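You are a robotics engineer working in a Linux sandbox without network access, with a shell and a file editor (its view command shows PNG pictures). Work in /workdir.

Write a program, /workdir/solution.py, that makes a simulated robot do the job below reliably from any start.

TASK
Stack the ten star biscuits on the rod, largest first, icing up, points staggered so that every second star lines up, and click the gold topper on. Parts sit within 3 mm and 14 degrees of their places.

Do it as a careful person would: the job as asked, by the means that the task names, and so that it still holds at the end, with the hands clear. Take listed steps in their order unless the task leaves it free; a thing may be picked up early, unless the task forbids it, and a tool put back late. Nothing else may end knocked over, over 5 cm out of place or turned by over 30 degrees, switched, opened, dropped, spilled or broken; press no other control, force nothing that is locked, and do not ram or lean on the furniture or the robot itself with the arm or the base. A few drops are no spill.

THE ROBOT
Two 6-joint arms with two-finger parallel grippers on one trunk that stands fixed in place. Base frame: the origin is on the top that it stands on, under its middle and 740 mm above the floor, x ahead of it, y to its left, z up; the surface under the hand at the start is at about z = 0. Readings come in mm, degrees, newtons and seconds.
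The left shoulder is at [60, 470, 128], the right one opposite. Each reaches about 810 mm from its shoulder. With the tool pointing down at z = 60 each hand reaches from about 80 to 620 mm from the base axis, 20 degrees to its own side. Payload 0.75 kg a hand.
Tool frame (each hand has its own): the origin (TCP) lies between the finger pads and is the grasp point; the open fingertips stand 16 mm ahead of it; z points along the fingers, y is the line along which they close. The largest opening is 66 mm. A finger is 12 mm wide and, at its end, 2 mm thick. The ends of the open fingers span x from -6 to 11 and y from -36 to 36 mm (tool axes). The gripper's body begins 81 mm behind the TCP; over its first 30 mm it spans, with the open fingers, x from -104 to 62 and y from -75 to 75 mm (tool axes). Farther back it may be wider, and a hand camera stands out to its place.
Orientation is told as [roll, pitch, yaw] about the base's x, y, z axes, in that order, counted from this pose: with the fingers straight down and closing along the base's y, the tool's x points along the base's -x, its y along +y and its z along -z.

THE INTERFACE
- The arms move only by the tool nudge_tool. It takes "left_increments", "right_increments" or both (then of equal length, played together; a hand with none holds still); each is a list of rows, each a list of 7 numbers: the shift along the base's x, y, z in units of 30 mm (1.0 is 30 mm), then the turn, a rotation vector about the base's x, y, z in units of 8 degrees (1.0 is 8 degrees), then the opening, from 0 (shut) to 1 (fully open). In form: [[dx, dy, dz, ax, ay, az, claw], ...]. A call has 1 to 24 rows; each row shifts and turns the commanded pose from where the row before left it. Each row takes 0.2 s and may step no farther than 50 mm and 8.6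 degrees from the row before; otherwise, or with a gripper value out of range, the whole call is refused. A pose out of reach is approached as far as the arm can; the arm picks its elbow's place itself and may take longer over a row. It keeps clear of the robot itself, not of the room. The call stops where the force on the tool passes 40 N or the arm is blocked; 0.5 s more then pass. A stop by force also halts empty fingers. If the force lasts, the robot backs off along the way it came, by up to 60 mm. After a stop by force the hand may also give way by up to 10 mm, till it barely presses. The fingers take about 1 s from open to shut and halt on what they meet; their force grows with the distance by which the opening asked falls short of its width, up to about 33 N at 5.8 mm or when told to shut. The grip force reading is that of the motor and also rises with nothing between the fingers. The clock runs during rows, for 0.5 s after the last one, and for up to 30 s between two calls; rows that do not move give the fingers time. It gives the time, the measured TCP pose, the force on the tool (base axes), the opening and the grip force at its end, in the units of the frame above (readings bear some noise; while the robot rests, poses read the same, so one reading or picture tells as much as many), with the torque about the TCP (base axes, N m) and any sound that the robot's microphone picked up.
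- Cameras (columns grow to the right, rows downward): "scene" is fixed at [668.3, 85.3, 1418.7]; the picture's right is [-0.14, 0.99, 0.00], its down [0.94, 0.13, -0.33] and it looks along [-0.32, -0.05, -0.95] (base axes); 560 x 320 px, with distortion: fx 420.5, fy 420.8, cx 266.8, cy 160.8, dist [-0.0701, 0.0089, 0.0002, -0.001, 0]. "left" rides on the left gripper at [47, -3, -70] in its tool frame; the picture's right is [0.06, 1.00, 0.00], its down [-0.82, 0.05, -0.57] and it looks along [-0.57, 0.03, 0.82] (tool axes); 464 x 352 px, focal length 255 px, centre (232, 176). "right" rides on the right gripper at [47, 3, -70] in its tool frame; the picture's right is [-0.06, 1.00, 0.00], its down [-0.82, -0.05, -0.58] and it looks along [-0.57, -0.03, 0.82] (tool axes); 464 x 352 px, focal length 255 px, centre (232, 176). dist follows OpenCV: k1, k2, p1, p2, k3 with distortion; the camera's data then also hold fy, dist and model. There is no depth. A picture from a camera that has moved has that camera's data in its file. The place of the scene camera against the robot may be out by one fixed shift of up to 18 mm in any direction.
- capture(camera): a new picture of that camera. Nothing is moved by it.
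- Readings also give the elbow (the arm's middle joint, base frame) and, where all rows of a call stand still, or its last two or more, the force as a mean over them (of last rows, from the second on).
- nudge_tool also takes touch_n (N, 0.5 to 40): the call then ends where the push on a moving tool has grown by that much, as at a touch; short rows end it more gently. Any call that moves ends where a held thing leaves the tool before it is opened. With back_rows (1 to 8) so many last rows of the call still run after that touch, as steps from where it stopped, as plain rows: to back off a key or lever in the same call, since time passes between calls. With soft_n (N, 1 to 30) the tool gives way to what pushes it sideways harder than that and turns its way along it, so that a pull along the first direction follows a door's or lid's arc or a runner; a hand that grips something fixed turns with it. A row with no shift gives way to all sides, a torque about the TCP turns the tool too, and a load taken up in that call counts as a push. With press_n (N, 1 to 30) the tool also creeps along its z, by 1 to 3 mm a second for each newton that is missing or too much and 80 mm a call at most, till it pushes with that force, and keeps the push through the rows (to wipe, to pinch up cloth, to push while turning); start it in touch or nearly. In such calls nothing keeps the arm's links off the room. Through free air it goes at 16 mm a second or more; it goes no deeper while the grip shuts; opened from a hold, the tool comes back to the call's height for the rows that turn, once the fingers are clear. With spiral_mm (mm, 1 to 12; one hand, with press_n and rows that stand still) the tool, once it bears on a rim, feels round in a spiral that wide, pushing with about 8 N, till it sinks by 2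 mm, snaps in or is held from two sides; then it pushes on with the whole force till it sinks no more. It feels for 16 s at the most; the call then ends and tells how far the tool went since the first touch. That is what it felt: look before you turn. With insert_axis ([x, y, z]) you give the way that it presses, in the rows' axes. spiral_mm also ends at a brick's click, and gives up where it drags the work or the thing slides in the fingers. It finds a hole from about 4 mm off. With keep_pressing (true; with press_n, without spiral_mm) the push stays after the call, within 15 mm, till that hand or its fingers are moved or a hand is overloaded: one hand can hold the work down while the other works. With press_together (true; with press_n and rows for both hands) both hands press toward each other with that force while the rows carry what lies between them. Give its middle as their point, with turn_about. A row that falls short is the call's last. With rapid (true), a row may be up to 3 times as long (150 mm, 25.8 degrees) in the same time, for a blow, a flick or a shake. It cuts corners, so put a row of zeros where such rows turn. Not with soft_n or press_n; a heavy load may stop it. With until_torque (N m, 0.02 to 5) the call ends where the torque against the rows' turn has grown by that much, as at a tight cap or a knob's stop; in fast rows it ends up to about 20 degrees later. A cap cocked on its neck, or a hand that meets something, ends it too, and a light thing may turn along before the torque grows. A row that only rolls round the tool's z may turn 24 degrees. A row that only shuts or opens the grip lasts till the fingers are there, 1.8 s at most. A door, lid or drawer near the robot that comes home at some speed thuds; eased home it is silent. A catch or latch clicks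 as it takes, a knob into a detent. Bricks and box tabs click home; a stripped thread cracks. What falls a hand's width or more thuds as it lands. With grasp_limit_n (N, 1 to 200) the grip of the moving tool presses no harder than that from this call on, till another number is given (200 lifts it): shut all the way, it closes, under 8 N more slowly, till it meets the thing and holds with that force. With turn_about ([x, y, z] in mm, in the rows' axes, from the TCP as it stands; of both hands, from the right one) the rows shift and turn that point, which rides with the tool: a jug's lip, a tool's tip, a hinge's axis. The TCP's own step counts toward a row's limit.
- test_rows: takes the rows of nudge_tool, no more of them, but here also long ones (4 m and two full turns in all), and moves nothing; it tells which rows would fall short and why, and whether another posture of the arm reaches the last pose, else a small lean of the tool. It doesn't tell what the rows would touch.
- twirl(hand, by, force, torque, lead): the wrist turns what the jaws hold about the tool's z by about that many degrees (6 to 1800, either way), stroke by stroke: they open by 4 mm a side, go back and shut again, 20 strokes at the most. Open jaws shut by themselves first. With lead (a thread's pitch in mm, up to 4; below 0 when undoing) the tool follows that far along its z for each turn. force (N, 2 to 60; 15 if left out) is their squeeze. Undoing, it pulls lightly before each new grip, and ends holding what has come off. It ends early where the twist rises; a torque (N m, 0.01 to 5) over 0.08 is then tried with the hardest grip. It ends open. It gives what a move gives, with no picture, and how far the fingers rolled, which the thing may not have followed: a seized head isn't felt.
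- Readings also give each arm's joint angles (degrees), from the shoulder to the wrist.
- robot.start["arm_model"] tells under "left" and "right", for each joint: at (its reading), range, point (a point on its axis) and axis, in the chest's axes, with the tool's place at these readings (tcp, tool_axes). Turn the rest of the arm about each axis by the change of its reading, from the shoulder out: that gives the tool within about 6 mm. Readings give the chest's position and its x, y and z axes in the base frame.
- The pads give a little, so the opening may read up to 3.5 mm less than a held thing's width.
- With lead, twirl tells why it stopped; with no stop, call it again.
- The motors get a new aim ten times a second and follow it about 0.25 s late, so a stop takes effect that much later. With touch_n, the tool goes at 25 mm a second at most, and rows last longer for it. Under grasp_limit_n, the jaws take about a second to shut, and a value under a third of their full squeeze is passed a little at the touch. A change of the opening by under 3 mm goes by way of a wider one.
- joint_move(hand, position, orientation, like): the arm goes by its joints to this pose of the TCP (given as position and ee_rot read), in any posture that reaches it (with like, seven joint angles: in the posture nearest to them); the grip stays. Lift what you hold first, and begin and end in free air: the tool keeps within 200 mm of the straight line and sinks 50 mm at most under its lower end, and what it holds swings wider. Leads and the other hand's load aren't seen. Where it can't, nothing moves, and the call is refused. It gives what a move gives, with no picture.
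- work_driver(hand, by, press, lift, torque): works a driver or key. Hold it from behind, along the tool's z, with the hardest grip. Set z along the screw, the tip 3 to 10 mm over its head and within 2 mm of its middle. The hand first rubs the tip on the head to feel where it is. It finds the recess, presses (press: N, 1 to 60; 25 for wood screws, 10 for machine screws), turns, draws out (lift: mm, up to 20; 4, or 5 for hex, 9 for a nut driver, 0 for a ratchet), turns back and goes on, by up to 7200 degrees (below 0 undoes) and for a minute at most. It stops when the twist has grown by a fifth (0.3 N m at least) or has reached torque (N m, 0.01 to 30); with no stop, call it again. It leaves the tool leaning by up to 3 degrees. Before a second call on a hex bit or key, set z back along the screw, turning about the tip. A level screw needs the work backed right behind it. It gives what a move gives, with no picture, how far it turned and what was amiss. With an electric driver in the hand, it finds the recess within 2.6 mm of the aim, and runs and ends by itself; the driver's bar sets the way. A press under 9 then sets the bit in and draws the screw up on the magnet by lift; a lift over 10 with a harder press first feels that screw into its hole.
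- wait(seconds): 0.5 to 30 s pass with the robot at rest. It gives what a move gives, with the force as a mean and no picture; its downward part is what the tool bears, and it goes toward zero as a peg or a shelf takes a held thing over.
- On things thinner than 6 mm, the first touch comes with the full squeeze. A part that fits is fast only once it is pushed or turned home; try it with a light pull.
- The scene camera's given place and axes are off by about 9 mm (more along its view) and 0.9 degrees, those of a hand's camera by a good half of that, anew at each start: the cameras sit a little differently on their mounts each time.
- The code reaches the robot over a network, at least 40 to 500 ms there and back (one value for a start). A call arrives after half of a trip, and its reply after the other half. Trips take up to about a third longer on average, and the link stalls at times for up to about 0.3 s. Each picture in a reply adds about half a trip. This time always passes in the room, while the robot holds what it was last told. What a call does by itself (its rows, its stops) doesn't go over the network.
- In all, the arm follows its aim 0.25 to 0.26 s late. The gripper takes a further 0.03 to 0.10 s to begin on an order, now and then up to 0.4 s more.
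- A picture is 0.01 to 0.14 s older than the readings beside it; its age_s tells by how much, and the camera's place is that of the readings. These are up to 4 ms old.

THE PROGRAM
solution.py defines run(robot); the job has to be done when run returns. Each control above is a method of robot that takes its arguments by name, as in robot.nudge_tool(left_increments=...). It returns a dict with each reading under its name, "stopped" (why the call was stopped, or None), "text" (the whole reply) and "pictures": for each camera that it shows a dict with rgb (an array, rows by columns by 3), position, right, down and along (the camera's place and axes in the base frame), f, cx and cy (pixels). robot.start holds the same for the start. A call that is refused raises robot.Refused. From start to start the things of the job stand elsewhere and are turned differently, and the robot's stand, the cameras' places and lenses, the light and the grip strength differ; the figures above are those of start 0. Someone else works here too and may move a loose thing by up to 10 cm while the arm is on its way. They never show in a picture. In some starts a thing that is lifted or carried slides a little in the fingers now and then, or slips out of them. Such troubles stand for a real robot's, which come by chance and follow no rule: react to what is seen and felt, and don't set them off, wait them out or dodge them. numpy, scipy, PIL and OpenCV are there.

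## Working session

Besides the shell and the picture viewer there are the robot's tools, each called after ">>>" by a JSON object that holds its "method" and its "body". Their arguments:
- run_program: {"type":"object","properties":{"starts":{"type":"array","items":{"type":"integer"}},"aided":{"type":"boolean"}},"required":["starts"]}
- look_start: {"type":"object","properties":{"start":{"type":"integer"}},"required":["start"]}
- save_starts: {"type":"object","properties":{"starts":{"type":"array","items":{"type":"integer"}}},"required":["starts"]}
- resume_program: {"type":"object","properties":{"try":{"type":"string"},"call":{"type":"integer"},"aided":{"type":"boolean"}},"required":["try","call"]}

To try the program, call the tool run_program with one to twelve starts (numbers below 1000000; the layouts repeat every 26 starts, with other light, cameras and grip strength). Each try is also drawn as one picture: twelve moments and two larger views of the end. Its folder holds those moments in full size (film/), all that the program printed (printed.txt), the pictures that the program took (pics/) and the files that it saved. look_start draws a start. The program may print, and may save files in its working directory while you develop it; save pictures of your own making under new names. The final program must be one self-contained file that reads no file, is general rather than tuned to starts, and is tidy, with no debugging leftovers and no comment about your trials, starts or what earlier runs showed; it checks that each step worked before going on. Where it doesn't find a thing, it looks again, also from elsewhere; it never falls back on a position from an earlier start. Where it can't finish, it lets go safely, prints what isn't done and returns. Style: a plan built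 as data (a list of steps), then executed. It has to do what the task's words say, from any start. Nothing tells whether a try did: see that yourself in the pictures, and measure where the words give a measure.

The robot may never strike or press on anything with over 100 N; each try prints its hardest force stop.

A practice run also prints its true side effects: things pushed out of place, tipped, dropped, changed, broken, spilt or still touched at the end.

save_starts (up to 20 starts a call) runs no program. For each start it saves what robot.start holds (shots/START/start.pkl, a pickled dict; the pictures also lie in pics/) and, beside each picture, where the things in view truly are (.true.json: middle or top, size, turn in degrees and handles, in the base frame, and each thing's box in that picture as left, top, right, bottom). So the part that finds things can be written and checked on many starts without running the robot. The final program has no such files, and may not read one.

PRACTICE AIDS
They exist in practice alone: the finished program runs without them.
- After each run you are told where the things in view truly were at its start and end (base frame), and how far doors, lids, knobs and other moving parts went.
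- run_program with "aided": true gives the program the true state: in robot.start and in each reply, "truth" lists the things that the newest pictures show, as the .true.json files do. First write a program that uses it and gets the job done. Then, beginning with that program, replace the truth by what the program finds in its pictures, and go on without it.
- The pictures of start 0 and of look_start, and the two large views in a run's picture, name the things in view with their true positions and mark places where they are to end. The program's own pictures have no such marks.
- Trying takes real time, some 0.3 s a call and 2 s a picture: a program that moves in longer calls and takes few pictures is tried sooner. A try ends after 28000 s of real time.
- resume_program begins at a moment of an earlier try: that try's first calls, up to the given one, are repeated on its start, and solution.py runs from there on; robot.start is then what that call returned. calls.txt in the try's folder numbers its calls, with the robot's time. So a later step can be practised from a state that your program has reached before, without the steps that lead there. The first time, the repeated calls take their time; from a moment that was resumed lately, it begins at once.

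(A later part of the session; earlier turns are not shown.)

```bash
cd /workdir; cat src/a_geometry.py src/b_arm.py
```

```text
"""Stack ten star biscuits on a rod, largest first and staggered, and click the topper on.

Lengths are in mm, angles in degrees and poses are 4x4 matrices in the base frame.
"""
from dataclasses import dataclass
from itertools import product

import cv2
import numpy as np
from scipy import ndimage
from scipy.cluster.hierarchy import fcluster, linkage
from scipy.spatial import ConvexHull, cKDTree
from scipy.spatial.transform import Rotation

# The parts.  A star's frame sits under its hole, with x toward one of its points.
STARS = 10
THICK = 12.0
TIP_RADIUS = 61.0 - 4.4 * np.arange(STARS)
NOTCH_RADIUS = 31.8 - 2.31 * np.arange(STARS)
ICING_NOTCH = 30.16 - 2.355 * np.arange(STARS)
DISTANT_NOTCH = 30.14 - 2.31 * np.arange(STARS)    # as it looks from afar, where blur fills it in
ICING_HOLE, ICING_THICK = 5.55, 0.35
FLANK = np.radians(24.5)
BASE_RADIUS, BASE_TOP = 70.0, 22.0
ROD_RADIUS, ROD_TOP = 4.0, 153.0

# The hand, in its tool frame.
OPENING = 66.0
HAND_DOWN = np.diag([-1.0, 1.0, -1.0])
TIP_FRONT = np.array([-1.3, 0.0, 17.2])    # the corners of a fingertip
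TIP_BACK = np.array([8.7, 0.0, 17.2])
JOINTS = [0, 1, 3, 4, 5, 6]


# ---------------------------------------------------------------- geometry

def spin(vector):
    """Rotation matrices for rotation vectors given in degrees."""
    return Rotation.from_rotvec(vector, degrees=True).as_matrix()


def spin_of(matrix):
    return Rotation.from_matrix(matrix).as_rotvec(degrees=True)


def pose(position=(0, 0, 0), turn=None):
    result = np.eye(4)
    result[:3, 3] = position
    if turn is not None:
        result[:3, :3] = turn
    return result


def flat_pose(x, y, z, yaw):
    return pose((x, y, z), spin([0, 0, yaw]))


def shifted(frame, shift):
    return pose(shift) @ frame


def nudged(frame, change):
    """The frame shifted by change[:3] and turned about its origin by change[3:]."""
    return pose(frame[:3, 3] + change[:3], spin(change[3:]) @ frame[:3, :3])


def about(point, turn, shift=0):
    """A turn round a point, followed by a shift."""
    return pose(np.add(point, shift), spin(turn)) @ pose(np.negative(point))


def difference(goal, frame):
    return np.r_[goal[:3, 3] - frame[:3, 3], spin_of(goal[:3, :3] @ frame[:3, :3].T)]


def carry(frame, points):
    return np.asarray(points) @ frame[:3, :3].T + frame[:3, 3]


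def hand_turn(heading, lean):
    """Fingers down, then leant toward the heading, which is also the way the camera looks."""
    return spin([0, 0, heading]) @ spin([0, -lean, 0]) @ HAND_DOWN


def direction(angle):
    return np.array([np.cos(np.radians(angle)), np.sin(np.radians(angle)), 0.0])


def bearing(vector):
    return np.degrees(np.arctan2(vector[1], vector[0]))


def wrap(angle, period=360.0):
    return (angle + period / 2) % period - period / 2


def tilt_of(frame):
    return np.degrees(np.arccos(np.clip(frame[2, 2], -1, 1)))


def grid(reaches, step):
    """Points round the origin, as far out as `reaches` along each axis."""
    return np.array(list(product(*(np.arange(-(reach // step), reach // step + 1) * step for reach in reaches))), float)


def solve(residuals, start, scales=(3.0, 1.0), rounds=5):
    """Gauss-Newton fit.  `residuals` gives (data, priors); outliers in the data count less."""
    x = np.array(start, float)
    for scale in scales:
        for _ in range(rounds):
            data, priors = residuals(x)
            values = np.r_[data, priors]
            slopes = np.array([np.concatenate(residuals(x + step)) - values
                               for step in np.eye(len(x)) * 1e-4]).T / 1e-4
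            weights = np.r_[1 / (1 + (data / scale) ** 2), np.ones(len(priors))]
            normal = slopes.T @ (slopes * weights[:, None]) + 1e-6 * np.eye(len(x))
            change = np.linalg.solve(normal, slopes.T @ (weights * values))
            x -= change
            if np.abs(change).max() < 3e-3:
                break
    return x


class Chain:
    """One arm's six joints as the motors see them."""

    def __init__(self, model, chest):
        self.zero = np.array(model["at"])[JOINTS]
        self.limits = np.array(model["range"])[JOINTS]
        self.points = np.array(model["point"])[JOINTS] + chest
        axes = np.array(model["axis"])[JOINTS]
        self.axes = axes / np.linalg.norm(axes, axis=1)[:, None]
        self.cross = np.array([np.cross(np.eye(3), axis) for axis in self.axes])
        self.tool = pose(np.array(model["tcp"]) + chest,
                         Rotation.from_matrix(np.array(model["tool_axes"]).T).as_matrix())
        self.shoulder = self.points[1]
        self.upper = np.linalg.norm(self.points[2] - self.points[1])
        self.fore = np.linalg.norm(self.points[4] - self.points[2])
        self.wrist = carry(np.linalg.inv(self.tool), self.points[4])
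        self.sense = np.sign(self.axes[0, 2])

    def links(self, angles):
        """How each link has moved from the model's posture; angles may be a stack of postures."""
        change = np.radians(np.asarray(angles) - self.zero)[..., None, None]
        turns = np.eye(3) + np.sin(change) * self.cross + (1 - np.cos(change)) * (self.cross @ self.cross)
        moves = np.zeros(turns.shape[:-2] + (4, 4))
        moves[..., :3, :3] = turns
        moves[..., :3, 3] = self.points - (turns @ self.points[..., None])[..., 0]
        moves[..., 3, 3] = 1
        for joint in range(1, 6):
            moves[..., joint, :, :] = moves[..., joint - 1, :, :] @ moves[..., joint, :, :]
        return moves

    def forward(self, angles):
        return self.links(angles)[..., 5, :, :] @ self.tool

    def pivots(self, angles):
        """Each joint's axis and a point on it, and the tool's pose."""
        moves = self.links(angles)
        axes = (moves[..., :3, :3] @ self.axes[..., None])[..., 0]
        points = (moves[..., :3, :3] @ self.points[..., None])[..., 0] + moves[..., :3, 3]
        return axes, points, moves[..., 5, :, :] @ self.tool

    def jacobian(self, angles):
        axes, points, tool = self.pivots(angles)
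        return np.vstack([np.radians(np.cross(axes, tool[:3, 3] - points)).T, axes.T])

    def load(self, angles):
        """The horizontal levers, in metres, by which the hand's weight bends each joint."""
        axes, points, tool = self.pivots(angles)
        middle = (tool @ np.array([-15.0, 0.0, -100.0, 1.0]))[..., None, :3]
        return (np.cross(middle - points, [0, 0, -1e-3]) * axes).sum(-1)

    def refine(self, goal, angles):
        for _ in range(8):
            change = np.linalg.lstsq(self.jacobian(angles), difference(goal, self.forward(angles)), rcond=1e-4)[0]
            angles = angles + change * min(1.0, 15 / (np.abs(change).max() + 1e-9))
            if np.abs(change).max() < 1e-3:
                break
        return angles

    def bends(self, wrist):
        """Azimuth, the upper arm's elevation and the elbow's bend that put the wrist there."""
        reach = wrist - self.shoulder
        span = np.linalg.norm(reach)
        elbow = np.arccos((span ** 2 - self.upper ** 2 - self.fore ** 2) / (2 * self.upper * self.fore))
        rise = np.arcsin(reach[2] / span) + np.arcsin(self.fore * np.sin(elbow) / span)
        return np.array([self.sense * bearing(reach), -np.degrees(rise), np.degrees(elbow)])

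    def inverse(self, goal):
        """The elbow-up posture for a tool pose, or None where there is none with room to spare."""
        wrist = carry(goal, self.wrist)
        span = np.linalg.norm(wrist - self.shoulder)
        if not 130 < span < self.upper + self.fore - 8:
            return None
        angles = np.r_[self.zero[:3] + wrap(self.bends(wrist) - self.bends(self.points[4])), 0, 0, 0]
        axes, _, tool = self.pivots(angles)
        basis = np.array([axes[3], axes[4], np.cross(axes[3], axes[4])])
        rest = Rotation.from_matrix(basis @ goal[:3, :3] @ tool[:3, :3].T @ basis.T)
        angles[3:] = rest.as_euler("XYX", degrees=True) * [1, 1, np.sign(axes[5] @ axes[3])]
        angles = self.refine(goal, angles)
        inside = (angles > self.limits[:, 0] + 6) & (angles < self.limits[:, 1] - 6)
        return angles if inside.all() and angles[4] > 10 and abs(angles[3]) < 100 else None


# ---------------------------------------------------------------- the arms

class Trouble(Exception):
    """A step did not go as planned and has to be tried anew."""


class Arm:
    """Moves one arm in true coordinates, allowing for its joints' offsets and friction."""

    SLACK = np.array([0.13, 0.6, 0.4, 0.1, 0.2, 0.17])    # half of each unloaded joint's dead band
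    SPREAD = np.repeat([0.6, 3.0, 1.0, 5.0, 7.0, 0.35], 3)    # of the calibration's values

    def __init__(self, robot, side):
        self.robot, self.side = robot, side
        start = robot.start
        self.chain = Chain(start["arm_model"][side], np.array(start["chest position"]))
        self.lens = camera_pose(start["pictures"][side])
        self.lens = np.linalg.inv(self.chain.tool) @ self.lens
        self.calibration = np.zeros(18)    # joint offsets and flex, the arm's shift, the camera's shift and turn
        self.lag = np.zeros(6)             # where the command lies in each joint's dead band
        self.claw = 1.0
        self.part = self.held = None       # what the hand holds, and its pose in the tool's frame
        self.sounds = ""
        self.read(start)

    def read(self, reply):
        """Takes the joint angles from a reply, sharpened by its finer tool position."""
        side = self.side
        angles = np.array(reply[side + "_joint angles"])[JOINTS]
        turn = Rotation.from_euler("xyz", reply[side + "_ee_rot"], degrees=True).as_matrix() @ HAND_DOWN
        error = difference(pose(reply[side + "_position"], turn), self.chain.forward(angles))
        weights = np.r_[[8.0] * 3, [20.0] * 3]
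        slopes = np.vstack([self.chain.jacobian(angles) * weights[:, None], 20 * np.eye(6)])
        self.angles = angles + np.linalg.lstsq(slopes, np.r_[error * weights, np.zeros(6)], rcond=None)[0]
        self.width = reply[side + "_gripper_width"]
        self.force = np.array(reply[side + "_wrist_force"])
        self.sounds += reply.get("heard", "")
        self.reply = reply

    def bend(self, angles, calibration=None):
        """How far the joints truly are from their readings."""
        values = self.calibration if calibration is None else calibration
        return values[:6] + self.chain.load(angles) * [0, values[6], values[7], values[8], values[8], 0]

    def tool(self, angles=None, calibration=None):
        angles = self.angles if angles is None else angles
        values = self.calibration if calibration is None else calibration
        return shifted(self.chain.forward(angles + self.bend(angles, values)), values[9:12])

    def mount(self, calibration=None):
        return nudged(self.lens, (self.calibration if calibration is None else calibration)[12:])

    def posture(self, goal):
        """The readings at which the tool truly has this pose, or None."""
        angles = self.chain.inverse(shifted(goal, -self.calibration[9:12]))
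        return None if angles is None else angles - self.bend(angles - self.bend(angles))

    def near_posture(self, goal):
        angles = self.chain.refine(shifted(goal, -self.calibration[9:12]), self.angles + self.bend(self.angles))
        return angles - self.bend(angles - self.bend(angles))

    def look(self):
        reply = self.robot.capture(camera=self.side)
        self.sounds += reply.get("heard", "")
        return View(self, reply["pictures"][self.side], self.angles)

    def send(self, rows, **options):
        """Plays rows and returns why they were stopped, or None."""
        for first in range(0, len(rows), 24):
            self.read(self.robot.nudge_tool(**{self.side + "_increments": rows[first:first + 24]}, **options))
            if self.reply["stopped"]:
                return self.reply["stopped"]
        return None

    def follow(self, postures, **options):
        """Runs through joint postures, one a row, leading each joint by its dead band."""
        before, lag = self.angles, self.lag
        aims = [before + lag]
        slack = self.SLACK + [0, 1.4, 0, 0, 0, 0] * np.abs(self.chain.load(postures[-1]))
        for earlier, angles in zip([before] + postures[:-1], postures):
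            step = angles - earlier
            lead = np.sign(step) * np.clip(np.sign(step) * lag, slack, slack + 0.45)
            share = np.minimum(1, np.abs(step) / 0.02)
            lag = share * lead + (1 - share) * 0.7 * lag
            aims.append(angles + lag)
        frames = self.chain.forward(np.array(aims))
        rows = []
        for earlier, frame in zip(frames, frames[1:]):
            step = difference(frame, earlier)
            parts = int(max(np.linalg.norm(step[:3]) / 48, np.linalg.norm(step[3:]) / 8.4)) + 1
            rows += [[*(step[:3] / 30 / parts), *(step[3:] / 8 / parts), self.claw]] * parts
        stopped = self.send(rows, **options)
        if stopped:
            self.lag = np.zeros(6)
            raise Trouble(f"the {self.side} arm was stopped: {stopped}")
        left = aims[-1] - self.angles
        edge = np.clip(left, -slack, slack)
        moved = np.abs(self.angles - before)
        self.lag = np.where(moved > 0.1, left - np.clip(left - edge, -0.3, 0.3), left)
        self.lag = np.where(moved > 3, np.clip(lag, -slack, slack), self.lag)

    def travel(self, *postures):
        """Goes through postures along straight lines in joint space, easing in and out."""
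        corners = np.array([self.angles, *postures])
        lengths = []
        for earlier, later in zip(corners, corners[1:]):
            frames = self.chain.forward(np.linspace(earlier, later, 6))
            steps = np.array([difference(b, a) for a, b in zip(frames, frames[1:])])
            lengths.append(max(np.linalg.norm(steps[:, :3], axis=1).sum() / 36,
                               np.linalg.norm(steps[:, 3:], axis=1).sum() / 7.5, 1e-3))
        path = []
        for earlier, later, length in zip(corners, corners[1:], lengths):
            count = int(length) + 3
            pace = np.minimum(1, np.minimum(np.arange(count) + 1, count - np.arange(count)) / 2.5)
            path += [earlier + (later - earlier) * share for share in np.cumsum(pace) / pace.sum()]
        self.follow(path)

    def glide(self, goal, pace=8.0, **options):
        """Moves the tool along a straight line, `pace` mm a row."""
        start = self.tool()
        step = difference(goal, start)
        count = int(max(np.linalg.norm(step[:3]) / pace, np.linalg.norm(step[3:]) / 4)) + 2
        self.follow([self.near_posture(nudged(start, step * share))
                     for share in np.arange(1, count + 1) / count], **options)

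    def miss(self, goal, point):
        """The shift and turn that would bring a point of the tool to where the goal puts it."""
        tool = self.tool()
        return np.r_[carry(goal, point) - carry(tool, point), difference(goal, tool)[3:]]

    def slopes(self, point):
        """How a point of the tool shifts and turns for each degree of each joint."""
        slopes = self.chain.jacobian(self.angles)
        slopes[:3] += np.radians(np.cross(slopes[3:].T, self.tool()[:3, :3] @ point)).T
        return slopes

    def fall(self, point):
        """The way a point of the tool goes for each mm that the shoulder alone lowers it."""
        way = self.slopes(point)[:3, 1]
        return way / -way[2]

    def plunge(self, goal, point, depth):
        """Lowers a point by the shoulder alone, the steadiest move; returns how far below its goal it gets."""
        drop = depth - self.miss(goal, point)[2]
        if drop > 0.3:
            change = np.array([0, drop / -self.slopes(point)[2, 1], 0, 0, 0, 0])
            self.follow([self.angles + change * share for share in np.linspace(0, 1, 3 + int(drop / 2))[1:]])
        return self.miss(goal, point)[2]

    def centre(self, goal, point, within, tries=12):
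        """Corrects with the waist and wrist until a plunge would take a point through its goal."""
        for attempt in range(tries):
            error = self.miss(goal, point)
            error[:3] += self.fall(point) * error[2]
            if np.hypot(*error[:2]) < within * (1 + attempt / tries):
                return
            slopes = self.slopes(point)
            slopes[:3] += np.outer(self.fall(point), slopes[2])
            weights = np.array([3, 3, 0, 0.5, 0.5, 0.5])
            effort = np.diag([2.0, 1e3, 1e3, 1.0, 1.0, 1.5])
            change = np.linalg.lstsq(np.vstack([slopes * weights[:, None], effort]),
                                     np.r_[error * weights, np.zeros(6)], rcond=None)[0]
            change[np.abs(change) < 0.035] = 0
            self.follow([self.angles + change * share for share in (0.5, 1.0, 1.0)])

    def poise(self, goal, point, gap):
        """Glides to where a point of the tool is a plunge of `gap` above its goal."""
        self.glide(shifted(goal, self.fall(point) * -gap))

    def grip(self, width, **options):
        """Sets the fingers' opening; 0 squeezes."""
        self.claw = float(np.clip(width / OPENING, 0, 1))
        self.send([[0, 0, 0, 0, 0, 0, self.claw]] * 2, **options)
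```

```bash
cd /workdir; cat src/c_vision.py src/d_calibration.py
```

```text
# ---------------------------------------------------------------- pictures

def camera_pose(picture):
    axes = np.array([picture["right"], picture["down"], picture["along"]]).T
    return pose(picture["position"], Rotation.from_matrix(axes).as_matrix())


def sample(image, pixels):
    """Interpolates an image at pixel positions; NaN outside it."""
    return ndimage.map_coordinates(image, [pixels[..., 1] - 0.5, pixels[..., 0] - 0.5], order=1, cval=np.nan)


def hull_of(corners):
    return corners[cv2.convexHull(corners.astype(np.float32), returnPoints=False)[:, 0]]


def outside(pixels, corners):
    """How far pixels lie outside the convex hull of some corners; below zero within it."""
    hull = hull_of(corners)
    normals = (np.roll(hull, -1, 0) - hull)[:, ::-1] * [1, -1]
    normals /= np.linalg.norm(normals, axis=1)[:, None] + 1e-9
    return (pixels @ normals.T - (hull * normals).sum(1)).max(1)


class View:
    """A picture from a hand's camera with the posture at which it was taken."""

    def __init__(self, arm, picture, angles):
        self.arm, self.angles, self.width = arm, angles, arm.width
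        self.rgb = picture["rgb"].astype(np.float32)
        self.focal, self.centre = picture["f"], np.array([picture["cx"], picture["cy"]])
        red, green, blue = np.moveaxis(self.rgb, -1, 0)
        self.vivid = green - 0.4 * red - 0.6 * blue    # near zero for wood, dough and all greys
        self.golden = np.minimum(self.vivid, 0.23 * red + 0.13 * green - 0.36 * blue)    # and for icing too
        self.warmth = (red - blue) / (red + green + blue + 20)
        self.greener = green - red
        dark = (cv2.GaussianBlur(self.rgb.max(-1), (0, 0), 1) < 0.45 * np.percentile(self.rgb.max(-1), 80))
        labels, _ = ndimage.label(dark & (self.vivid < 12) & (np.abs(red - blue) < 25))
        self.hidden = ndimage.binary_dilation((np.bincount(labels.ravel()) > 3000)[labels] & (labels > 0),
                                              iterations=3)    # by the fingers

    @property
    def tool(self):
        return self.arm.tool(self.angles)

    @property
    def camera(self):
        return self.tool @ self.arm.mount()

    def project(self, points, camera=None):
        local = carry(np.linalg.inv(self.camera if camera is None else camera), points)
        return local[..., :2] / np.maximum(local[..., 2:], 1e-3) * self.focal + self.centre

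    def hide(self, part, frame):
        """Marks what a part covers as hidden too."""
        cover = np.zeros(self.hidden.shape, np.uint8)
        for piece in part.pieces:
            cv2.fillConvexPoly(cover, hull_of(self.project(carry(frame, piece))).astype(np.int32), 1)
        self.hidden = self.hidden | ndimage.binary_dilation(cover, iterations=4)

    def shows(self, pixels):
        """Which pixels lie in the picture and are not hidden."""
        return sample(self.hidden.astype(np.float32), pixels) < 0.01

    def rays(self, pixels):
        """Lines of sight in the camera's frame."""
        return np.c_[(pixels - self.centre) / self.focal, np.ones(len(pixels))]

    def cast(self, pixels, height, camera=None):
        """Where lines of sight meet a level plane, and the size of a pixel there."""
        camera = self.camera if camera is None else camera
        rays = self.rays(pixels) @ camera[:3, :3].T
        depth = (height - camera[2, 3]) / np.minimum(rays[:, 2], -1e-3)
        return camera[:3, 3] + rays * depth[:, None], np.abs(depth) / self.focal

    def normals(self, points, tangents, camera):
        along = self.project(points + 0.01 * tangents, camera) - self.project(points, camera)
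        return along[:, ::-1] * [-1, 1] / (np.linalg.norm(along, axis=1)[:, None] + 1e-12)

    def contrast(self, image, points, tangents, shifts, gap, camera):
        """How much an image rises across each edge point of a model, at each of some shifts of the model."""
        pixels, step = self.project(points + shifts[:, None], camera), gap * self.normals(points, tangents, camera)
        return np.nan_to_num(sample(image, pixels + step) - sample(image, pixels - step))

    def edges(self, image, points, tangents, reach, camera):
        """Seeks the steepest rise of an image across the projected edges of a model."""
        pixels, normals = self.project(points, camera), self.normals(points, tangents, camera)
        offsets = np.arange(-reach - 1, reach + 1.1, 0.5)
        profiles = sample(cv2.GaussianBlur(image, (0, 0), 0.7), pixels[:, None] + normals[:, None] * offsets[:, None])
        rises = np.nan_to_num(profiles[:, 3:] - profiles[:, :-3])
        best = np.clip(rises.argmax(1), 1, rises.shape[1] - 2)
        before, rise, after = (rises[np.arange(len(best)), best + step] for step in (-1, 0, 1))
        offset = offsets[best] + 0.75 + 0.25 * (after - before) / np.maximum(2 * rise - before - after, 1e-6)
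        peak = (rise >= before) & (rise >= after)
        return Edges(self, pixels + normals * np.where(peak, offset, 0)[:, None], normals, rise * peak)

    def outlines(self, image, mask, least):
        """Sub-pixel outlines of the blobs in a mask, where an image falls to half, less what borders on the fingers."""
        labels, _ = ndimage.label(mask)
        for label, box in enumerate(ndimage.find_objects(labels), 1):
            box = tuple(slice(max(side.start - 4, 0), side.stop + 4) for side in box)
            blob, values = labels[box] == label, image[box]
            core = ndimage.binary_erosion(blob).astype(np.float32)
            if blob.sum() < least or not core.any():
                continue
            weight = cv2.GaussianBlur(core, (0, 0), 4)
            level = values - cv2.GaussianBlur(values * core, (0, 0), 4) / (weight + 1e-6) / 2
            usable = ndimage.binary_dilation(blob, iterations=2) & (weight > 1e-3) & ~self.hidden[box]
            points = []
            for step, (a, b) in (((1, 0), (np.s_[:, :-1], np.s_[:, 1:])), ((0, 1), (np.s_[:-1], np.s_[1:]))):
                crossing = (level[a] * level[b] < 0) & usable[a] & usable[b]
                share = level[a][crossing] / (level[a][crossing] - level[b][crossing])
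                points.append(np.argwhere(crossing)[:, ::-1] + np.outer(share, step))
            corner = np.array([box[1].start, box[0].start]) + 0.5
            yield np.vstack(points) + corner, np.argwhere(blob)[:, ::-1] + corner

    def icing(self):
        return self.outlines(self.vivid, (self.vivid > 20) & (self.greener > 8), 70)

    def gold(self):
        return self.outlines(self.golden, ndimage.binary_opening((self.golden > 19) & (self.greener < 0)), 50)


@dataclass
class Edges:
    """Where the edges of a model were found in a picture, and how strong they are."""
    view: View
    pixels: np.ndarray
    normals: np.ndarray
    strength: np.ndarray

    def errors(self, points, camera=None):
        return ((self.view.project(points, camera) - self.pixels) * self.normals).sum(1)


def finger_outline(width):
    """Points and tangents on the outline of both fingers, as the hand's camera sees it."""
    points, tangents = [], []
    for side in (-1, 1):
        inner, outer = np.array([0, side * width / 2, 0]), np.array([0, side * (width / 2 + 1.47), 0])
        for corner, way, spots, sense in (
                (TIP_FRONT + inner, [-0.35, 0.1 * side, -1], np.linspace(3, 30, 12), 1),
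                (TIP_FRONT + inner, [1, 0, 0], np.linspace(2, 8, 10), -1),
                (TIP_BACK + outer, [0.2, 0.45 * side, -1], np.linspace(3, 22, 12), -1)):
            points.append(corner + np.outer(spots, way))
            tangents.append(np.outer(np.full(len(spots), sense * side), way))
    return np.vstack(points), np.vstack(tangents)


def icing_error(points, notch):
    """Signed distance of points in a star's frame from the nearest edge of its icing."""
    radius = np.hypot(points[:, 0], points[:, 1])
    angle = np.abs(wrap(np.arctan2(points[:, 1], points[:, 0]), 0.4 * np.pi))
    flank = radius * np.sin(angle + FLANK) - notch * np.sin(0.2 * np.pi + FLANK)
    return np.where(radius < (ICING_HOLE + notch) / 2, ICING_HOLE - radius, flank)


def on_straight_edges(points, notch):
    """False near the points' ends, where the pearls sit."""
    return np.hypot(points[:, 0], points[:, 1]) < 2.0 * notch - 5.0


@dataclass
class Sighting:
    """A star as one picture shows it."""
    view: View
    outline: np.ndarray
    place: np.ndarray    # x, y, yaw and the radius of the icing's notches
    misfit: float
    share: float         # how much of the outline is seen

    @property
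    def frame(self):
        return flat_pose(*self.place[:2], 0, self.place[2])


def fit_flat_star(view, outline, guesses, height=THICK):
    """Fits a level star to an outline, from the best of some guesses."""
    points, pixel = view.cast(outline[::max(1, len(outline) // 200)], height)

    def local(place):
        cos, sin = np.cos(np.radians(place[2])), np.sin(np.radians(place[2]))
        return (points[:, :2] - place[:2]) @ np.array([[cos, -sin], [sin, cos]])

    def cost(place):
        return np.minimum(np.abs(icing_error(local(place), place[3]) / pixel), 4).mean()

    place = min(guesses, key=cost)
    place = solve(lambda p: (icing_error(local(p), p[3]) / pixel, []), place, (3.0, 1.5))
    used = on_straight_edges(local(place), place[3])
    if used.sum() < 15:
        return None
    place = solve(lambda p: ((icing_error(local(p), p[3]) / pixel)[used], []), place, (0.6,))
    errors = np.abs(icing_error(local(place), place[3]) / pixel)
    spots = local(place)[(errors < 1.5) & (np.hypot(*local(place).T) > 0.8 * place[3])]
    sectors = np.bincount((np.degrees(np.arctan2(spots[:, 1], spots[:, 0])) % 360 // 18).astype(int), minlength=20)
    return Sighting(view, outline, place, np.percentile(errors[used], 70), (sectors > 0).mean())


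def flat_stars(view, height=THICK):
    """All stars that lie level in a picture and show most of their outline."""
    found = []
    for outline, area in view.icing():
        points, pixel = view.cast(area, height)
        if len(outline) < 30 or pixel.max() > 2.6:
            continue
        middle = points[:, :2].mean(0)
        size = np.sqrt(((points[:, :2] - middle) ** 2).sum(1).mean()) / 1.07
        guesses = [np.r_[middle + size * np.array([dx, dy]), yaw, size * scale]
                   for yaw in range(0, 72, 12) for scale in (0.95, 1.1)
                   for dx, dy in ((0, 0), (0.25, 0), (-0.25, 0), (0, 0.25), (0, -0.25))]
        star = fit_flat_star(view, outline, guesses, height)
        if star and star.misfit < 0.9 and star.share >= 0.7 and 7 < star.place[3] < 36:
            found.append(star)
    return found


# ---------------------------------------------------------------- calibration

def find_fingers(arm, views):
    """Places the camera on its mount by the fingers' outline; returns the misfit of a calibration."""
    image = np.percentile([view.rgb.max(-1) for view in views], 70, axis=0)
    points, tangents = finger_outline(np.mean([view.width for view in views]))
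    shifts = grid((22, 22, 22), 2)
    rises = views[0].contrast(image, points, tangents, -shifts, 4, arm.lens)
    arm.calibration[12:] = np.r_[shifts[np.clip(rises, -40, 40).sum(1).argmax()], 0, 0, 0]
    for reach in (6, 3):
        edges = views[0].edges(image, points, tangents, reach, arm.mount())

        def errors(calibration):
            return edges.errors(points, arm.mount(calibration))[edges.strength > 10] / 0.4

        arm.calibration[12:] = solve(lambda mount: (errors(np.r_[np.zeros(12), mount]), mount / Arm.SPREAD[12:]),
                                     arm.calibration[12:], (reach, 1.5))
    if (np.abs(errors(arm.calibration)) < 2).sum() < 0.7 * len(points):
        raise Trouble(f"the {arm.side} camera does not show the fingers")
    return errors


def group(sightings, reach):
    """Sorts sightings into lists that show the same star, the most alike first."""
    places = np.array([sighting.place for sighting in sightings])
    gaps = places[:, None] - places[None]
    sizes = np.log(places[:, 3])
    unlike = np.sqrt((gaps[..., :2] ** 2).sum(-1) + (4 * wrap(gaps[..., 2], 72)) ** 2
                     + (200 * (sizes[:, None] - sizes[None])) ** 2)
    views = np.array([id(sighting.view) for sighting in sightings])
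    unlike[views[:, None] == views[None]] = 1e4
    labels = fcluster(linkage(unlike[np.triu_indices(len(places), 1)], "average"), reach, "distance")
    return [[s for s, own in zip(sightings, labels) if own == label] for label in np.unique(labels)]


def adjust(arms, finger_errors, groups, notches=None):
    """Fits the arms' calibrations so that all sightings of a star agree, with its size if given."""
    sightings = [sighting for members in groups for sighting in members]
    star = np.repeat(np.arange(len(groups)), [len(members) for members in groups])
    first = np.array([groups[index][0].place[2] for index in star])
    fifths = np.exp(0.4j * np.pi * np.arange(5))
    rays = []
    for sighting, yaw in zip(sightings, first):
        x, y, own, notch = sighting.place
        corners = x + 1j * y + 1.3 * notch * np.exp(1j * np.radians(yaw + wrap(own - yaw, 72))) * fifths
        view = sighting.view
        rays.append(view.rays(view.project(np.c_[corners.real, corners.imag, np.full(5, THICK)])))
    rays = np.array(rays)
    angles = np.array([sighting.view.angles for sighting in sightings])
    owner = np.array([arms.index(sighting.view.arm) for sighting in sightings])
    members = star == np.arange(len(groups))[:, None]

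    def cast(values):
        cameras = np.zeros((len(sightings), 4, 4))
        for index, (arm, calibration) in enumerate(zip(arms, values.reshape(len(arms), -1))):
            cameras[owner == index] = arm.tool(angles[owner == index], calibration) @ arm.mount(calibration)
        lines = rays @ cameras[:, :3, :3].transpose(0, 2, 1)
        depth = (THICK - cameras[:, 2, 3:]) / lines[..., 2]
        points = cameras[:, None, :3, 3] + lines * depth[..., None]
        corners = points[..., 0] + 1j * points[..., 1]
        return corners, corners.mean(1), (corners / fifths).mean(1), depth.mean(1) / 250

    def residuals(values):
        corners, middle, arrow, pixel = cast(values)
        weights = members / pixel ** 2
        weights /= weights.sum(1)[:, None]
        mean = weights @ arrow
        if notches is not None:
            mean *= 1.3 * np.array(notches) / np.abs(mean)
        errors = np.r_[(middle - (weights @ middle)[star]) / np.hypot(0.3 * pixel, 0.3),
                       (arrow - mean[star]) / (0.15 * pixel + 0.004 * np.abs(arrow))]
        calibrations = values.reshape(len(arms), -1)
        fingers = [misfit(calibration) for misfit, calibration in zip(finger_errors, calibrations)]
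        return np.r_[errors.real, errors.imag, np.concatenate(fingers)], (calibrations / Arm.SPREAD).ravel()

    values = solve(residuals, np.concatenate([arm.calibration for arm in arms]),
                   (40, 10, 3) if notches is None else (2,), 3)
    for arm, calibration in zip(arms, values.reshape(len(arms), -1)):
        arm.calibration = calibration
    _, middle, arrow, _ = cast(values)
    for sighting, centre, pointer in zip(sightings, middle, arrow):
        guess = np.array([centre.real, centre.imag, np.angle(pointer, deg=True), abs(pointer) / 1.3])
        sighting.place = (fit_flat_star(sighting.view, sighting.outline, [guess]) or sighting).place
    return residuals(values)[0]
```

```bash
cd /workdir; cat src/e_parts.py src/f_room.py
```

```text
# ---------------------------------------------------------------- finding the parts

BLUR = 0.1    # pixels by which an outline is found too far in


def ring(radius, height, count=16):
    angles = np.arange(count) * 2 * np.pi / count
    return np.c_[radius * np.cos(angles), radius * np.sin(angles), np.full(count, float(height))]


def topper_pieces(tip=18.3, notch=9.6, middle=27.5, thick=9.8, radius=8.95):
    """The topper as convex pieces; its frame sits under the socket, with x along the plate."""
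    pieces = [np.vstack([ring(radius, 0), ring(radius, 12), ring(thick / 2, 16)])]
    for angle in range(90, 450, 72):
        kite = [(0, 0), (notch, angle - 36), (tip, angle), (notch, angle + 36)]
        pieces.append(np.array([[reach * direction(turn)[0], side, middle + reach * direction(turn)[1]]
                                for reach, turn in kite for side in (-thick / 2, thick / 2)]))
    return pieces


class Star:
    """Biscuit number k, counted from the largest: its shape, its grasp and its looks."""

    period, play = 72, [3, 1.5, 3, 2, 6, 2]    # its symmetry, and how it may shift and turn in the fingers
    pivot = (0, 0, THICK)                      # the point round which a fit turns it

    def __init__(self, k):
        self.k, self.name, self.notch = k, f"star {k + 1}", ICING_NOTCH[k]
        self.seat = BASE_TOP + THICK * k
        self.span = 2 * NOTCH_RADIUS[k] * np.sin(0.4 * np.pi) + 5.3    # between the two notches that are gripped
        self.tight = self.span > OPENING - 3    # the fingers go in with their corners first and wedge
        self.lean = 27 if self.tight else 30 if k < 5 else 24    # of the hand that holds it best
        self.leans = (self.lean,) if self.tight else (-12, 0, 12, 18, 24, 30, 36, 42)
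        self.opening = min(OPENING, self.span + 13)
        kite = [(0, 0), (NOTCH_RADIUS[k], -36), (TIP_RADIUS[k], -2), (TIP_RADIUS[k], 2), (NOTCH_RADIUS[k], 36)]
        self.pieces = [np.array([reach * direction(angle + turn) + [0, 0, height]
                                 for reach, turn in kite for height in (0, THICK)]) for angle in range(0, 360, 72)]
        self.corners = np.vstack(self.pieces)
        self.balls = np.c_[np.vstack([ring(radius, THICK / 2, 5) for radius in np.arange(TIP_RADIUS[k] - 5, 0, -9)]),
                           np.full(5 * len(np.arange(TIP_RADIUS[k] - 5, 0, -9)), 7.0)]

    def fingers_at(self, behind, height, lean):
        """The tool's pose in the star's frame, by where the fingertips' back corners lie to two notches."""
        turn = hand_turn(0, lean)
        return pose([-NOTCH_RADIUS[self.k] * np.cos(0.4 * np.pi) - behind, 0, height] - turn @ TIP_BACK, turn)

    def grasp(self, lean, height=1.8):
        if self.tight:
            return self.fingers_at(8.3, 5.0, lean)
        length, _, rise = hand_turn(0, lean) @ (TIP_FRONT - TIP_BACK)
        return self.fingers_at(length - min(2.4, (self.opening - self.span) / 3), height - min(0, rise), lean)

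    def gate(self, lean):
        """The pose at which the fingertips just enter the notches."""
        return self.fingers_at(2.8, THICK - 1, 38) if self.tight else self.grasp(lean, THICK - 1)

    def exits(self):
        """Further poses that letting go needs."""
        return [self.fingers_at(6.0, 6.5, 48)] if self.tight else []

    @staticmethod
    def outlines(view):
        return view.icing()

    def errors(self, view, pixels, frame):
        """Pixel distances from the icing's outline, with the star at a frame relative to the camera."""
        camera = np.linalg.inv(frame)
        probes = np.vstack([pixels, pixels + [0.02, 0], pixels + [0, 0.02]])
        top, foot = (view.cast(probes, height, camera)[0] for height in (THICK, THICK - ICING_THICK))
        error, across, down = np.minimum(icing_error(top, self.notch), icing_error(foot, self.notch)).reshape(3, -1)
        errors = 0.02 * error / (np.hypot(across - error, down - error) + 1e-9)
        return errors + BLUR, on_straight_edges(top[:len(pixels)], self.notch)

    def expected(self, view, frame):
        """Pixels at which the outline should show."""
        root = self.notch * direction(36)
        flank = root + np.outer(np.linspace(0.1, 1.0, 6) * self.notch, direction(-np.degrees(FLANK)))
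        points = np.vstack([flank * [1, side, 0] @ spin([0, 0, turn]).T + [0, 0, THICK]
                            for side in (-1, 1) for turn in range(0, 360, 72)])
        return view.project(carry(frame, points), np.eye(4))


class Topper:
    """The gold topper: its shape, its grasp and its looks."""

    name, period, play = "the topper", 180, [3, 3, 3, 0.3, 0.3, 0.3]
    seat, pivot = BASE_TOP + THICK * STARS, (0, 0, 23)
    span, opening, tight = 9.8, 40.0, False
    lean, leans = 16, (-12, 0, 12, 24, 36)
    pieces = topper_pieces()
    corners = np.vstack(pieces)
    balls = np.array([[0, 0, 8, 11], [0, 0, 28, 19]])

    @staticmethod
    def grasp(lean):
        """The tool's pose in the topper's frame: the fingertips on the plate's faces, over the socket."""
        turn = hand_turn(0, lean)
        return pose([0, 0, 23] - turn @ (TIP_FRONT + TIP_BACK) / 2, turn)

    def gate(self, lean):
        return shifted(self.grasp(lean), [0, 0, 20])

    @staticmethod
    def exits():
        return []

    @staticmethod
    def outlines(view):
        return view.gold()

    def errors(self, view, pixels, frame):
        distances = [outside(pixels, view.project(carry(frame, piece), np.eye(4))) for piece in self.pieces]
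        return np.min(distances, 0) + BLUR, np.ones(len(pixels), bool)

    def expected(self, view, frame):
        hulls = [hull_of(view.project(carry(frame, piece), np.eye(4))) for piece in self.pieces]
        pixels = np.vstack([hull + (np.roll(hull, -1, 0) - hull) * share for hull in hulls for share in (0.2, 0.5, 0.8)])
        return pixels[self.errors(view, pixels, frame)[0] > BLUR - 0.01]


def locate(shape, views, guesses, spread, tries=1):
    """Fits a part's pose to pictures, from the best guesses; `spread` tells how far it may differ, in its own axes.

    Returns the pose and the share of the outline in sight that bears it out.
    """
    inverses = [np.linalg.inv(view.camera) for view in views]
    outlines = [np.vstack([[-999, -999]] + [outline for outline, _ in shape.outlines(view)]) for view in views]
    trees = [cKDTree(outline) for outline in outlines]
    spread = np.r_[spread]

    def misses(frame):
        gaps = [np.zeros(0)]
        for view, inverse, tree in zip(views, inverses, trees):
            pixels = shape.expected(view, inverse @ frame)
            gaps.append(tree.query(pixels[view.shows(pixels)])[0])
        gaps = np.concatenate(gaps)
        return np.r_[gaps, np.full(max(0, 18 - len(gaps)), 99)]

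    def refine(guess):
        def placed(values):
            return guess @ about(shape.pivot, values[3:], values[:3])

        def errors(values, chosen):
            frame = placed(values)
            return [shape.errors(view, pixels, inverse @ frame) for view, inverse, pixels in zip(views, inverses, chosen)]

        near = [outline[outside(outline, view.project(carry(guess, shape.corners))) < 10]
                for view, outline in zip(views, outlines)]
        values = np.zeros(6)
        for reach in (12, 5, 2, 1):
            chosen = [outline[(np.abs(error) < reach) & (sure | (reach > 2))]
                      for outline, (error, sure) in zip(near, errors(values, near))]
            chosen = [pixels[::1 + len(pixels) // 300] for pixels in chosen]
            values = solve(lambda v: (np.concatenate([error for error, _ in errors(v, chosen)]) / (0.4 * reach), v / spread),
                           values, (1.0,), 4)
        return placed(values), (misses(placed(values)) < 1.2).mean()

    best = sorted(guesses, key=lambda frame: np.minimum(misses(frame), 10).mean())[:tries]
    return max(map(refine, best), key=lambda fit: fit[1])


def find_topper(views):
    """The pose of the upright topper, or None."""
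    spots = [view.cast(area.mean(0)[None], 24.0)[0][0] for view in views for _, area in view.gold()]
    spots = np.array([spot for spot in spots if in_reach(spot)]).reshape(-1, 3)
    near = np.linalg.norm(spots[:, None] - spots, axis=2) < 20
    for index in np.argsort(-near.sum(1))[:4]:
        x, y, _ = np.median(spots[near[index]], axis=0)
        seeing = [view for view in views if view.shows(view.project([[x, y, 0], [x, y, 46]])).all()]
        seeing = sorted(seeing, key=lambda view: np.linalg.norm(view.camera[:3, 3] - [x, y, 0]))[:3]
        guesses = [flat_pose(x + dx, y + dy, 0, yaw) for yaw in range(0, 180, 15)
                   for dx in (-3, 0, 3) for dy in (-3, 0, 3)]
        frame, share = locate(Topper(), seeing, guesses, [5, 5, 1, 0.3, 0.3, 20])
        if share > 0.6:
            return frame
    return None


def in_reach(point):
    return -130 < point[0] < 740 and abs(point[1]) < 620


def find_rod(views):
    """The tip of the rod, where pictures show a thin, upright strip of wood over the bare stand, or None."""
    spots = grid((270, 330, 0), 3) + [290, 0, 0]
    votes = np.zeros(len(spots))
    for view in views:
        camera = view.camera
        warmth = np.where(view.hidden, np.nan, view.warmth)
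        aside = np.cross(spots - camera[:3, 3], [0, 0, 1])
        aside *= 10 / np.linalg.norm(aside, axis=1)[:, None]
        for height in np.linspace(BASE_TOP + 10, ROD_TOP - 10, 6):
            left, middle, right = (sample(warmth, view.project(spots + side * aside + [0, 0, height], camera))
                                   for side in (-1, 0, 1))
            votes += np.nan_to_num(np.clip(middle - np.maximum(left, right), -0.05, 0.12) * (middle > 0.12))
    tip = spots[votes.argmax()] + [0, 0, ROD_TOP]
    seeing = [view for view in views if view.shows(view.project([tip, tip - [0, 0, 60]])).all()]
    if len(seeing) < 2:
        return None
    tip, shares = fit_rod(seeing, tip, 90)
    return tip if (shares > 0.6).sum() >= 2 else None


def fit_rod(views, near, length):
    """Fits the rod's tip to the outline of its upper length; returns it and each picture's share that bears it out."""
    cameras = [view.camera for view in views]
    arc = np.radians(np.linspace(-50, 50, 9))[:, None]
    depths = np.outer(np.geomspace(2.5, length, 14), [0, 0, 1])

    def outline(tip, camera):
        away = direction(bearing(tip - camera[:3, 3]))
        aside = np.cross([0, 0, 1], away)
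        rim = np.cos(arc) * away + np.sin(arc) * aside
        points = np.vstack([ROD_RADIUS * aside - depths, -ROD_RADIUS * aside - depths, 3.6 * rim - [0, 0, 0.7]])
        upward = np.tile([0, 0, 1], (len(depths), 1))
        return tip + points, np.vstack([-upward, upward, np.cross([0, 0, 1], rim)])

    def outlines(values):
        """The values are x, y, the blur's shift of the edges and the tip's height as each picture has it."""
        return [outline(np.r_[values[:2], height], camera) for height, camera in zip(values[3:], cameras)]

    def errors(values):
        return np.array([edges.errors(points, camera)
                         for edges, (points, _), camera in zip(found, outlines(values), cameras)]) - values[2]

    prior, spread = np.r_[near[:2], 0, [ROD_TOP] * len(views)], np.r_[8, 8, 0.3, [1.5] * len(views)]
    shifts = grid((12, 12, 3), 1)
    rises = np.hstack([view.contrast(np.where(view.hidden, np.nan, -view.warmth), *model, shifts, 2, camera)
                       for view, model, camera in zip(views, outlines(prior), cameras)])
    x, y, z = shifts[(np.clip(rises / 0.06, -0.3, 1).mean(1) - 0.0007 * (shifts ** 2).sum(1)).argmax()]
    values = prior + np.r_[x, y, 0, [z] * len(views)]
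    for reach in (4, 2):
        found = [view.edges(-view.warmth, *model, reach, camera)
                 for view, model, camera in zip(views, outlines(values), cameras)]
        shown = np.array([view.shows(edges.pixels) for view, edges in zip(views, found)])
        used = shown & (np.array([edges.strength for edges in found]) > 0.015)
        values = solve(lambda v: (errors(v)[used] / 0.4, (v - prior) / spread), values, (reach, 1.5))
    good = used & (np.abs(errors(values)) < 1.3)
    return np.r_[values[:2], values[3:].mean()], good.sum(1) / np.maximum(shown.sum(1), 15)


# ---------------------------------------------------------------- keeping clear

def slab(outline, half_width):
    return np.array([[x, side * half_width, z] for x, z in outline for side in (-1, 1)], float)


def hand_pieces(width):
    """The hand as convex pieces in the tool's frame, the fingers first."""
    finger = np.array([[x, width / 2 + y, z] for xs, ys, z in (
        ((-1.3, 8.7), (0, 1.5), 17.2), ((-18, 19), (4, 23), -30), ((-36, 31), (4, 28), -82)) for x in xs for y in ys])
    return [finger, finger * [1, -1, 1],
            slab([(-40, -82), (31, -82), (-40, -114), (31, -114)], 75),
            slab([(30, -90), (50, -68), (63, -78), (55, -96), (30, -112)], 14),
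            slab([(-98, -88), (-61, -105), (-122, -135), (-85, -153), (-30, -125), (-30, -150)], 33),
            slab([(-34, -112), (34, -112), (-34, -228), (34, -228)], 34)]


def column(x, y, heights, radius):
    return np.array([[x, y, height, radius] for height in heights], float)


class Room:
    """Knows where things are, and moves the arms round them."""

    def __init__(self, arms):
        self.arms = arms
        self.loose = {}     # the pose of each part on the table
        self.stack = {}     # the pose of each part on the rod
        self.tip = None     # of the rod

    def obstacles(self, but=()):
        """Everything as balls (x, y, z, radius)."""
        balls = [column(0, 0, range(110, 600, 15), 20), column(0, 0, (5, 25), 52), column(0, 0, (55, 80), 38)]
        balls += [column(*arm.chain.shoulder[:2], (0,), 108) for arm in self.arms]
        if self.tip is not None:
            rim = ring(BASE_RADIUS - 11, 10, 40) + self.tip * [1, 1, 0]
            balls += [np.c_[rim, np.full(len(rim), 12.0)],
                      column(*self.tip[:2], np.arange(ROD_TOP - 3, 15, -6), ROD_RADIUS + 0.5)]
        balls += [np.c_[carry(frame, part.balls[:, :3]), part.balls[:, 3]]
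                  for part, frame in [*self.loose.items(), *self.stack.items()] if part not in but]
        return np.vstack(balls)

    def clearance(self, arm, postures, pieces, but=()):
        """The least gap, at each posture, between the pieces of a hand or its forearm and the rest."""
        postures, balls = np.array(postures), self.obstacles(but)
        tools = arm.tool(postures)
        local = np.linalg.inv(tools) @ np.c_[balls[:, :3], np.ones(len(balls))].T
        gaps = []
        for corners in pieces:
            planes = np.unique(ConvexHull(corners).equations.round(6), axis=0)
            gaps.append(((planes @ local).max(1) - balls[:, 3]).min(-1))
        joints = arm.chain.pivots(postures)[1]
        for share in np.linspace(0, 0.8, 9):
            spots = joints[:, 4] + share * (joints[:, 2] - joints[:, 4])
            gaps.append((np.linalg.norm(spots[:, None] - balls[:, :3], axis=2) - balls[:, 3]).min(-1) - 36)
        return np.min(gaps, axis=0)

    def go(self, arm, posture):
        """Takes an arm to a posture, straight if that is clear and else over the top."""
        pieces = hand_pieces(max(arm.width, arm.claw * OPENING))
        if arm.part:
            pieces.append(carry(arm.held, arm.part.corners))

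        def gaps(postures):
            tools = arm.tool(np.array(postures))
            lowest = (np.vstack(pieces) @ tools[:, 2, :3].T).min(0) + tools[:, 2, 3]
            return np.minimum(self.clearance(arm, postures, pieces), lowest)

        def above(angles, height, back=0, aside=0):
            frame = arm.tool(angles)
            inward = -direction(bearing(frame[:3, 3] - arm.chain.shoulder))
            lift = np.cross(inward, [0, 0, aside]) + [0, 0, max(0, height - frame[2, 3])]
            options = (arm.posture(shifted(frame, lift + way * inward)) for way in range(back, back + 200, 25))
            return next((option for option in options if option is not None), angles)

        ends = gaps([arm.angles, posture])
        best = (-np.inf, None)
        for aside, back, height in product((0, 60, -60), (0, 70, 140), (0, 100, 160, 215, 250, 290)):
            corners = [arm.angles, above(arm.angles, min(height, 100) if aside else height),
                       above(arm.angles, height, back, aside), above(posture, height, back, aside),
                       above(posture, height), posture]
            path = np.vstack([np.linspace(a, b, 2 + int(np.abs(b - a).max() / 1.5)) for a, b in zip(corners, corners[1:])])
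            tools = arm.tool(path)[:, :3, 3]
            wanted = np.minimum.reduce([np.full(len(path), 30.0)] + [
                gap - 1 + 0.15 * np.linalg.norm(tools - end, axis=1) for gap, end in zip(ends, tools[[0, -1]])])
            spare = gaps(path)
            if (spare - wanted).min() > best[0]:
                best = ((spare - wanted).min(), corners, spare.min())
            if best[0] > 0:
                break
        if best[0] < 0 and best[2] < min(3, *ends):
            raise Trouble(f"the {arm.side} arm has no clear way")
        corners = best[1]
        arm.travel(*[later for earlier, later in zip(corners, corners[1:]) if np.abs(later - earlier).max() > 0.3]
                   or [posture])
```

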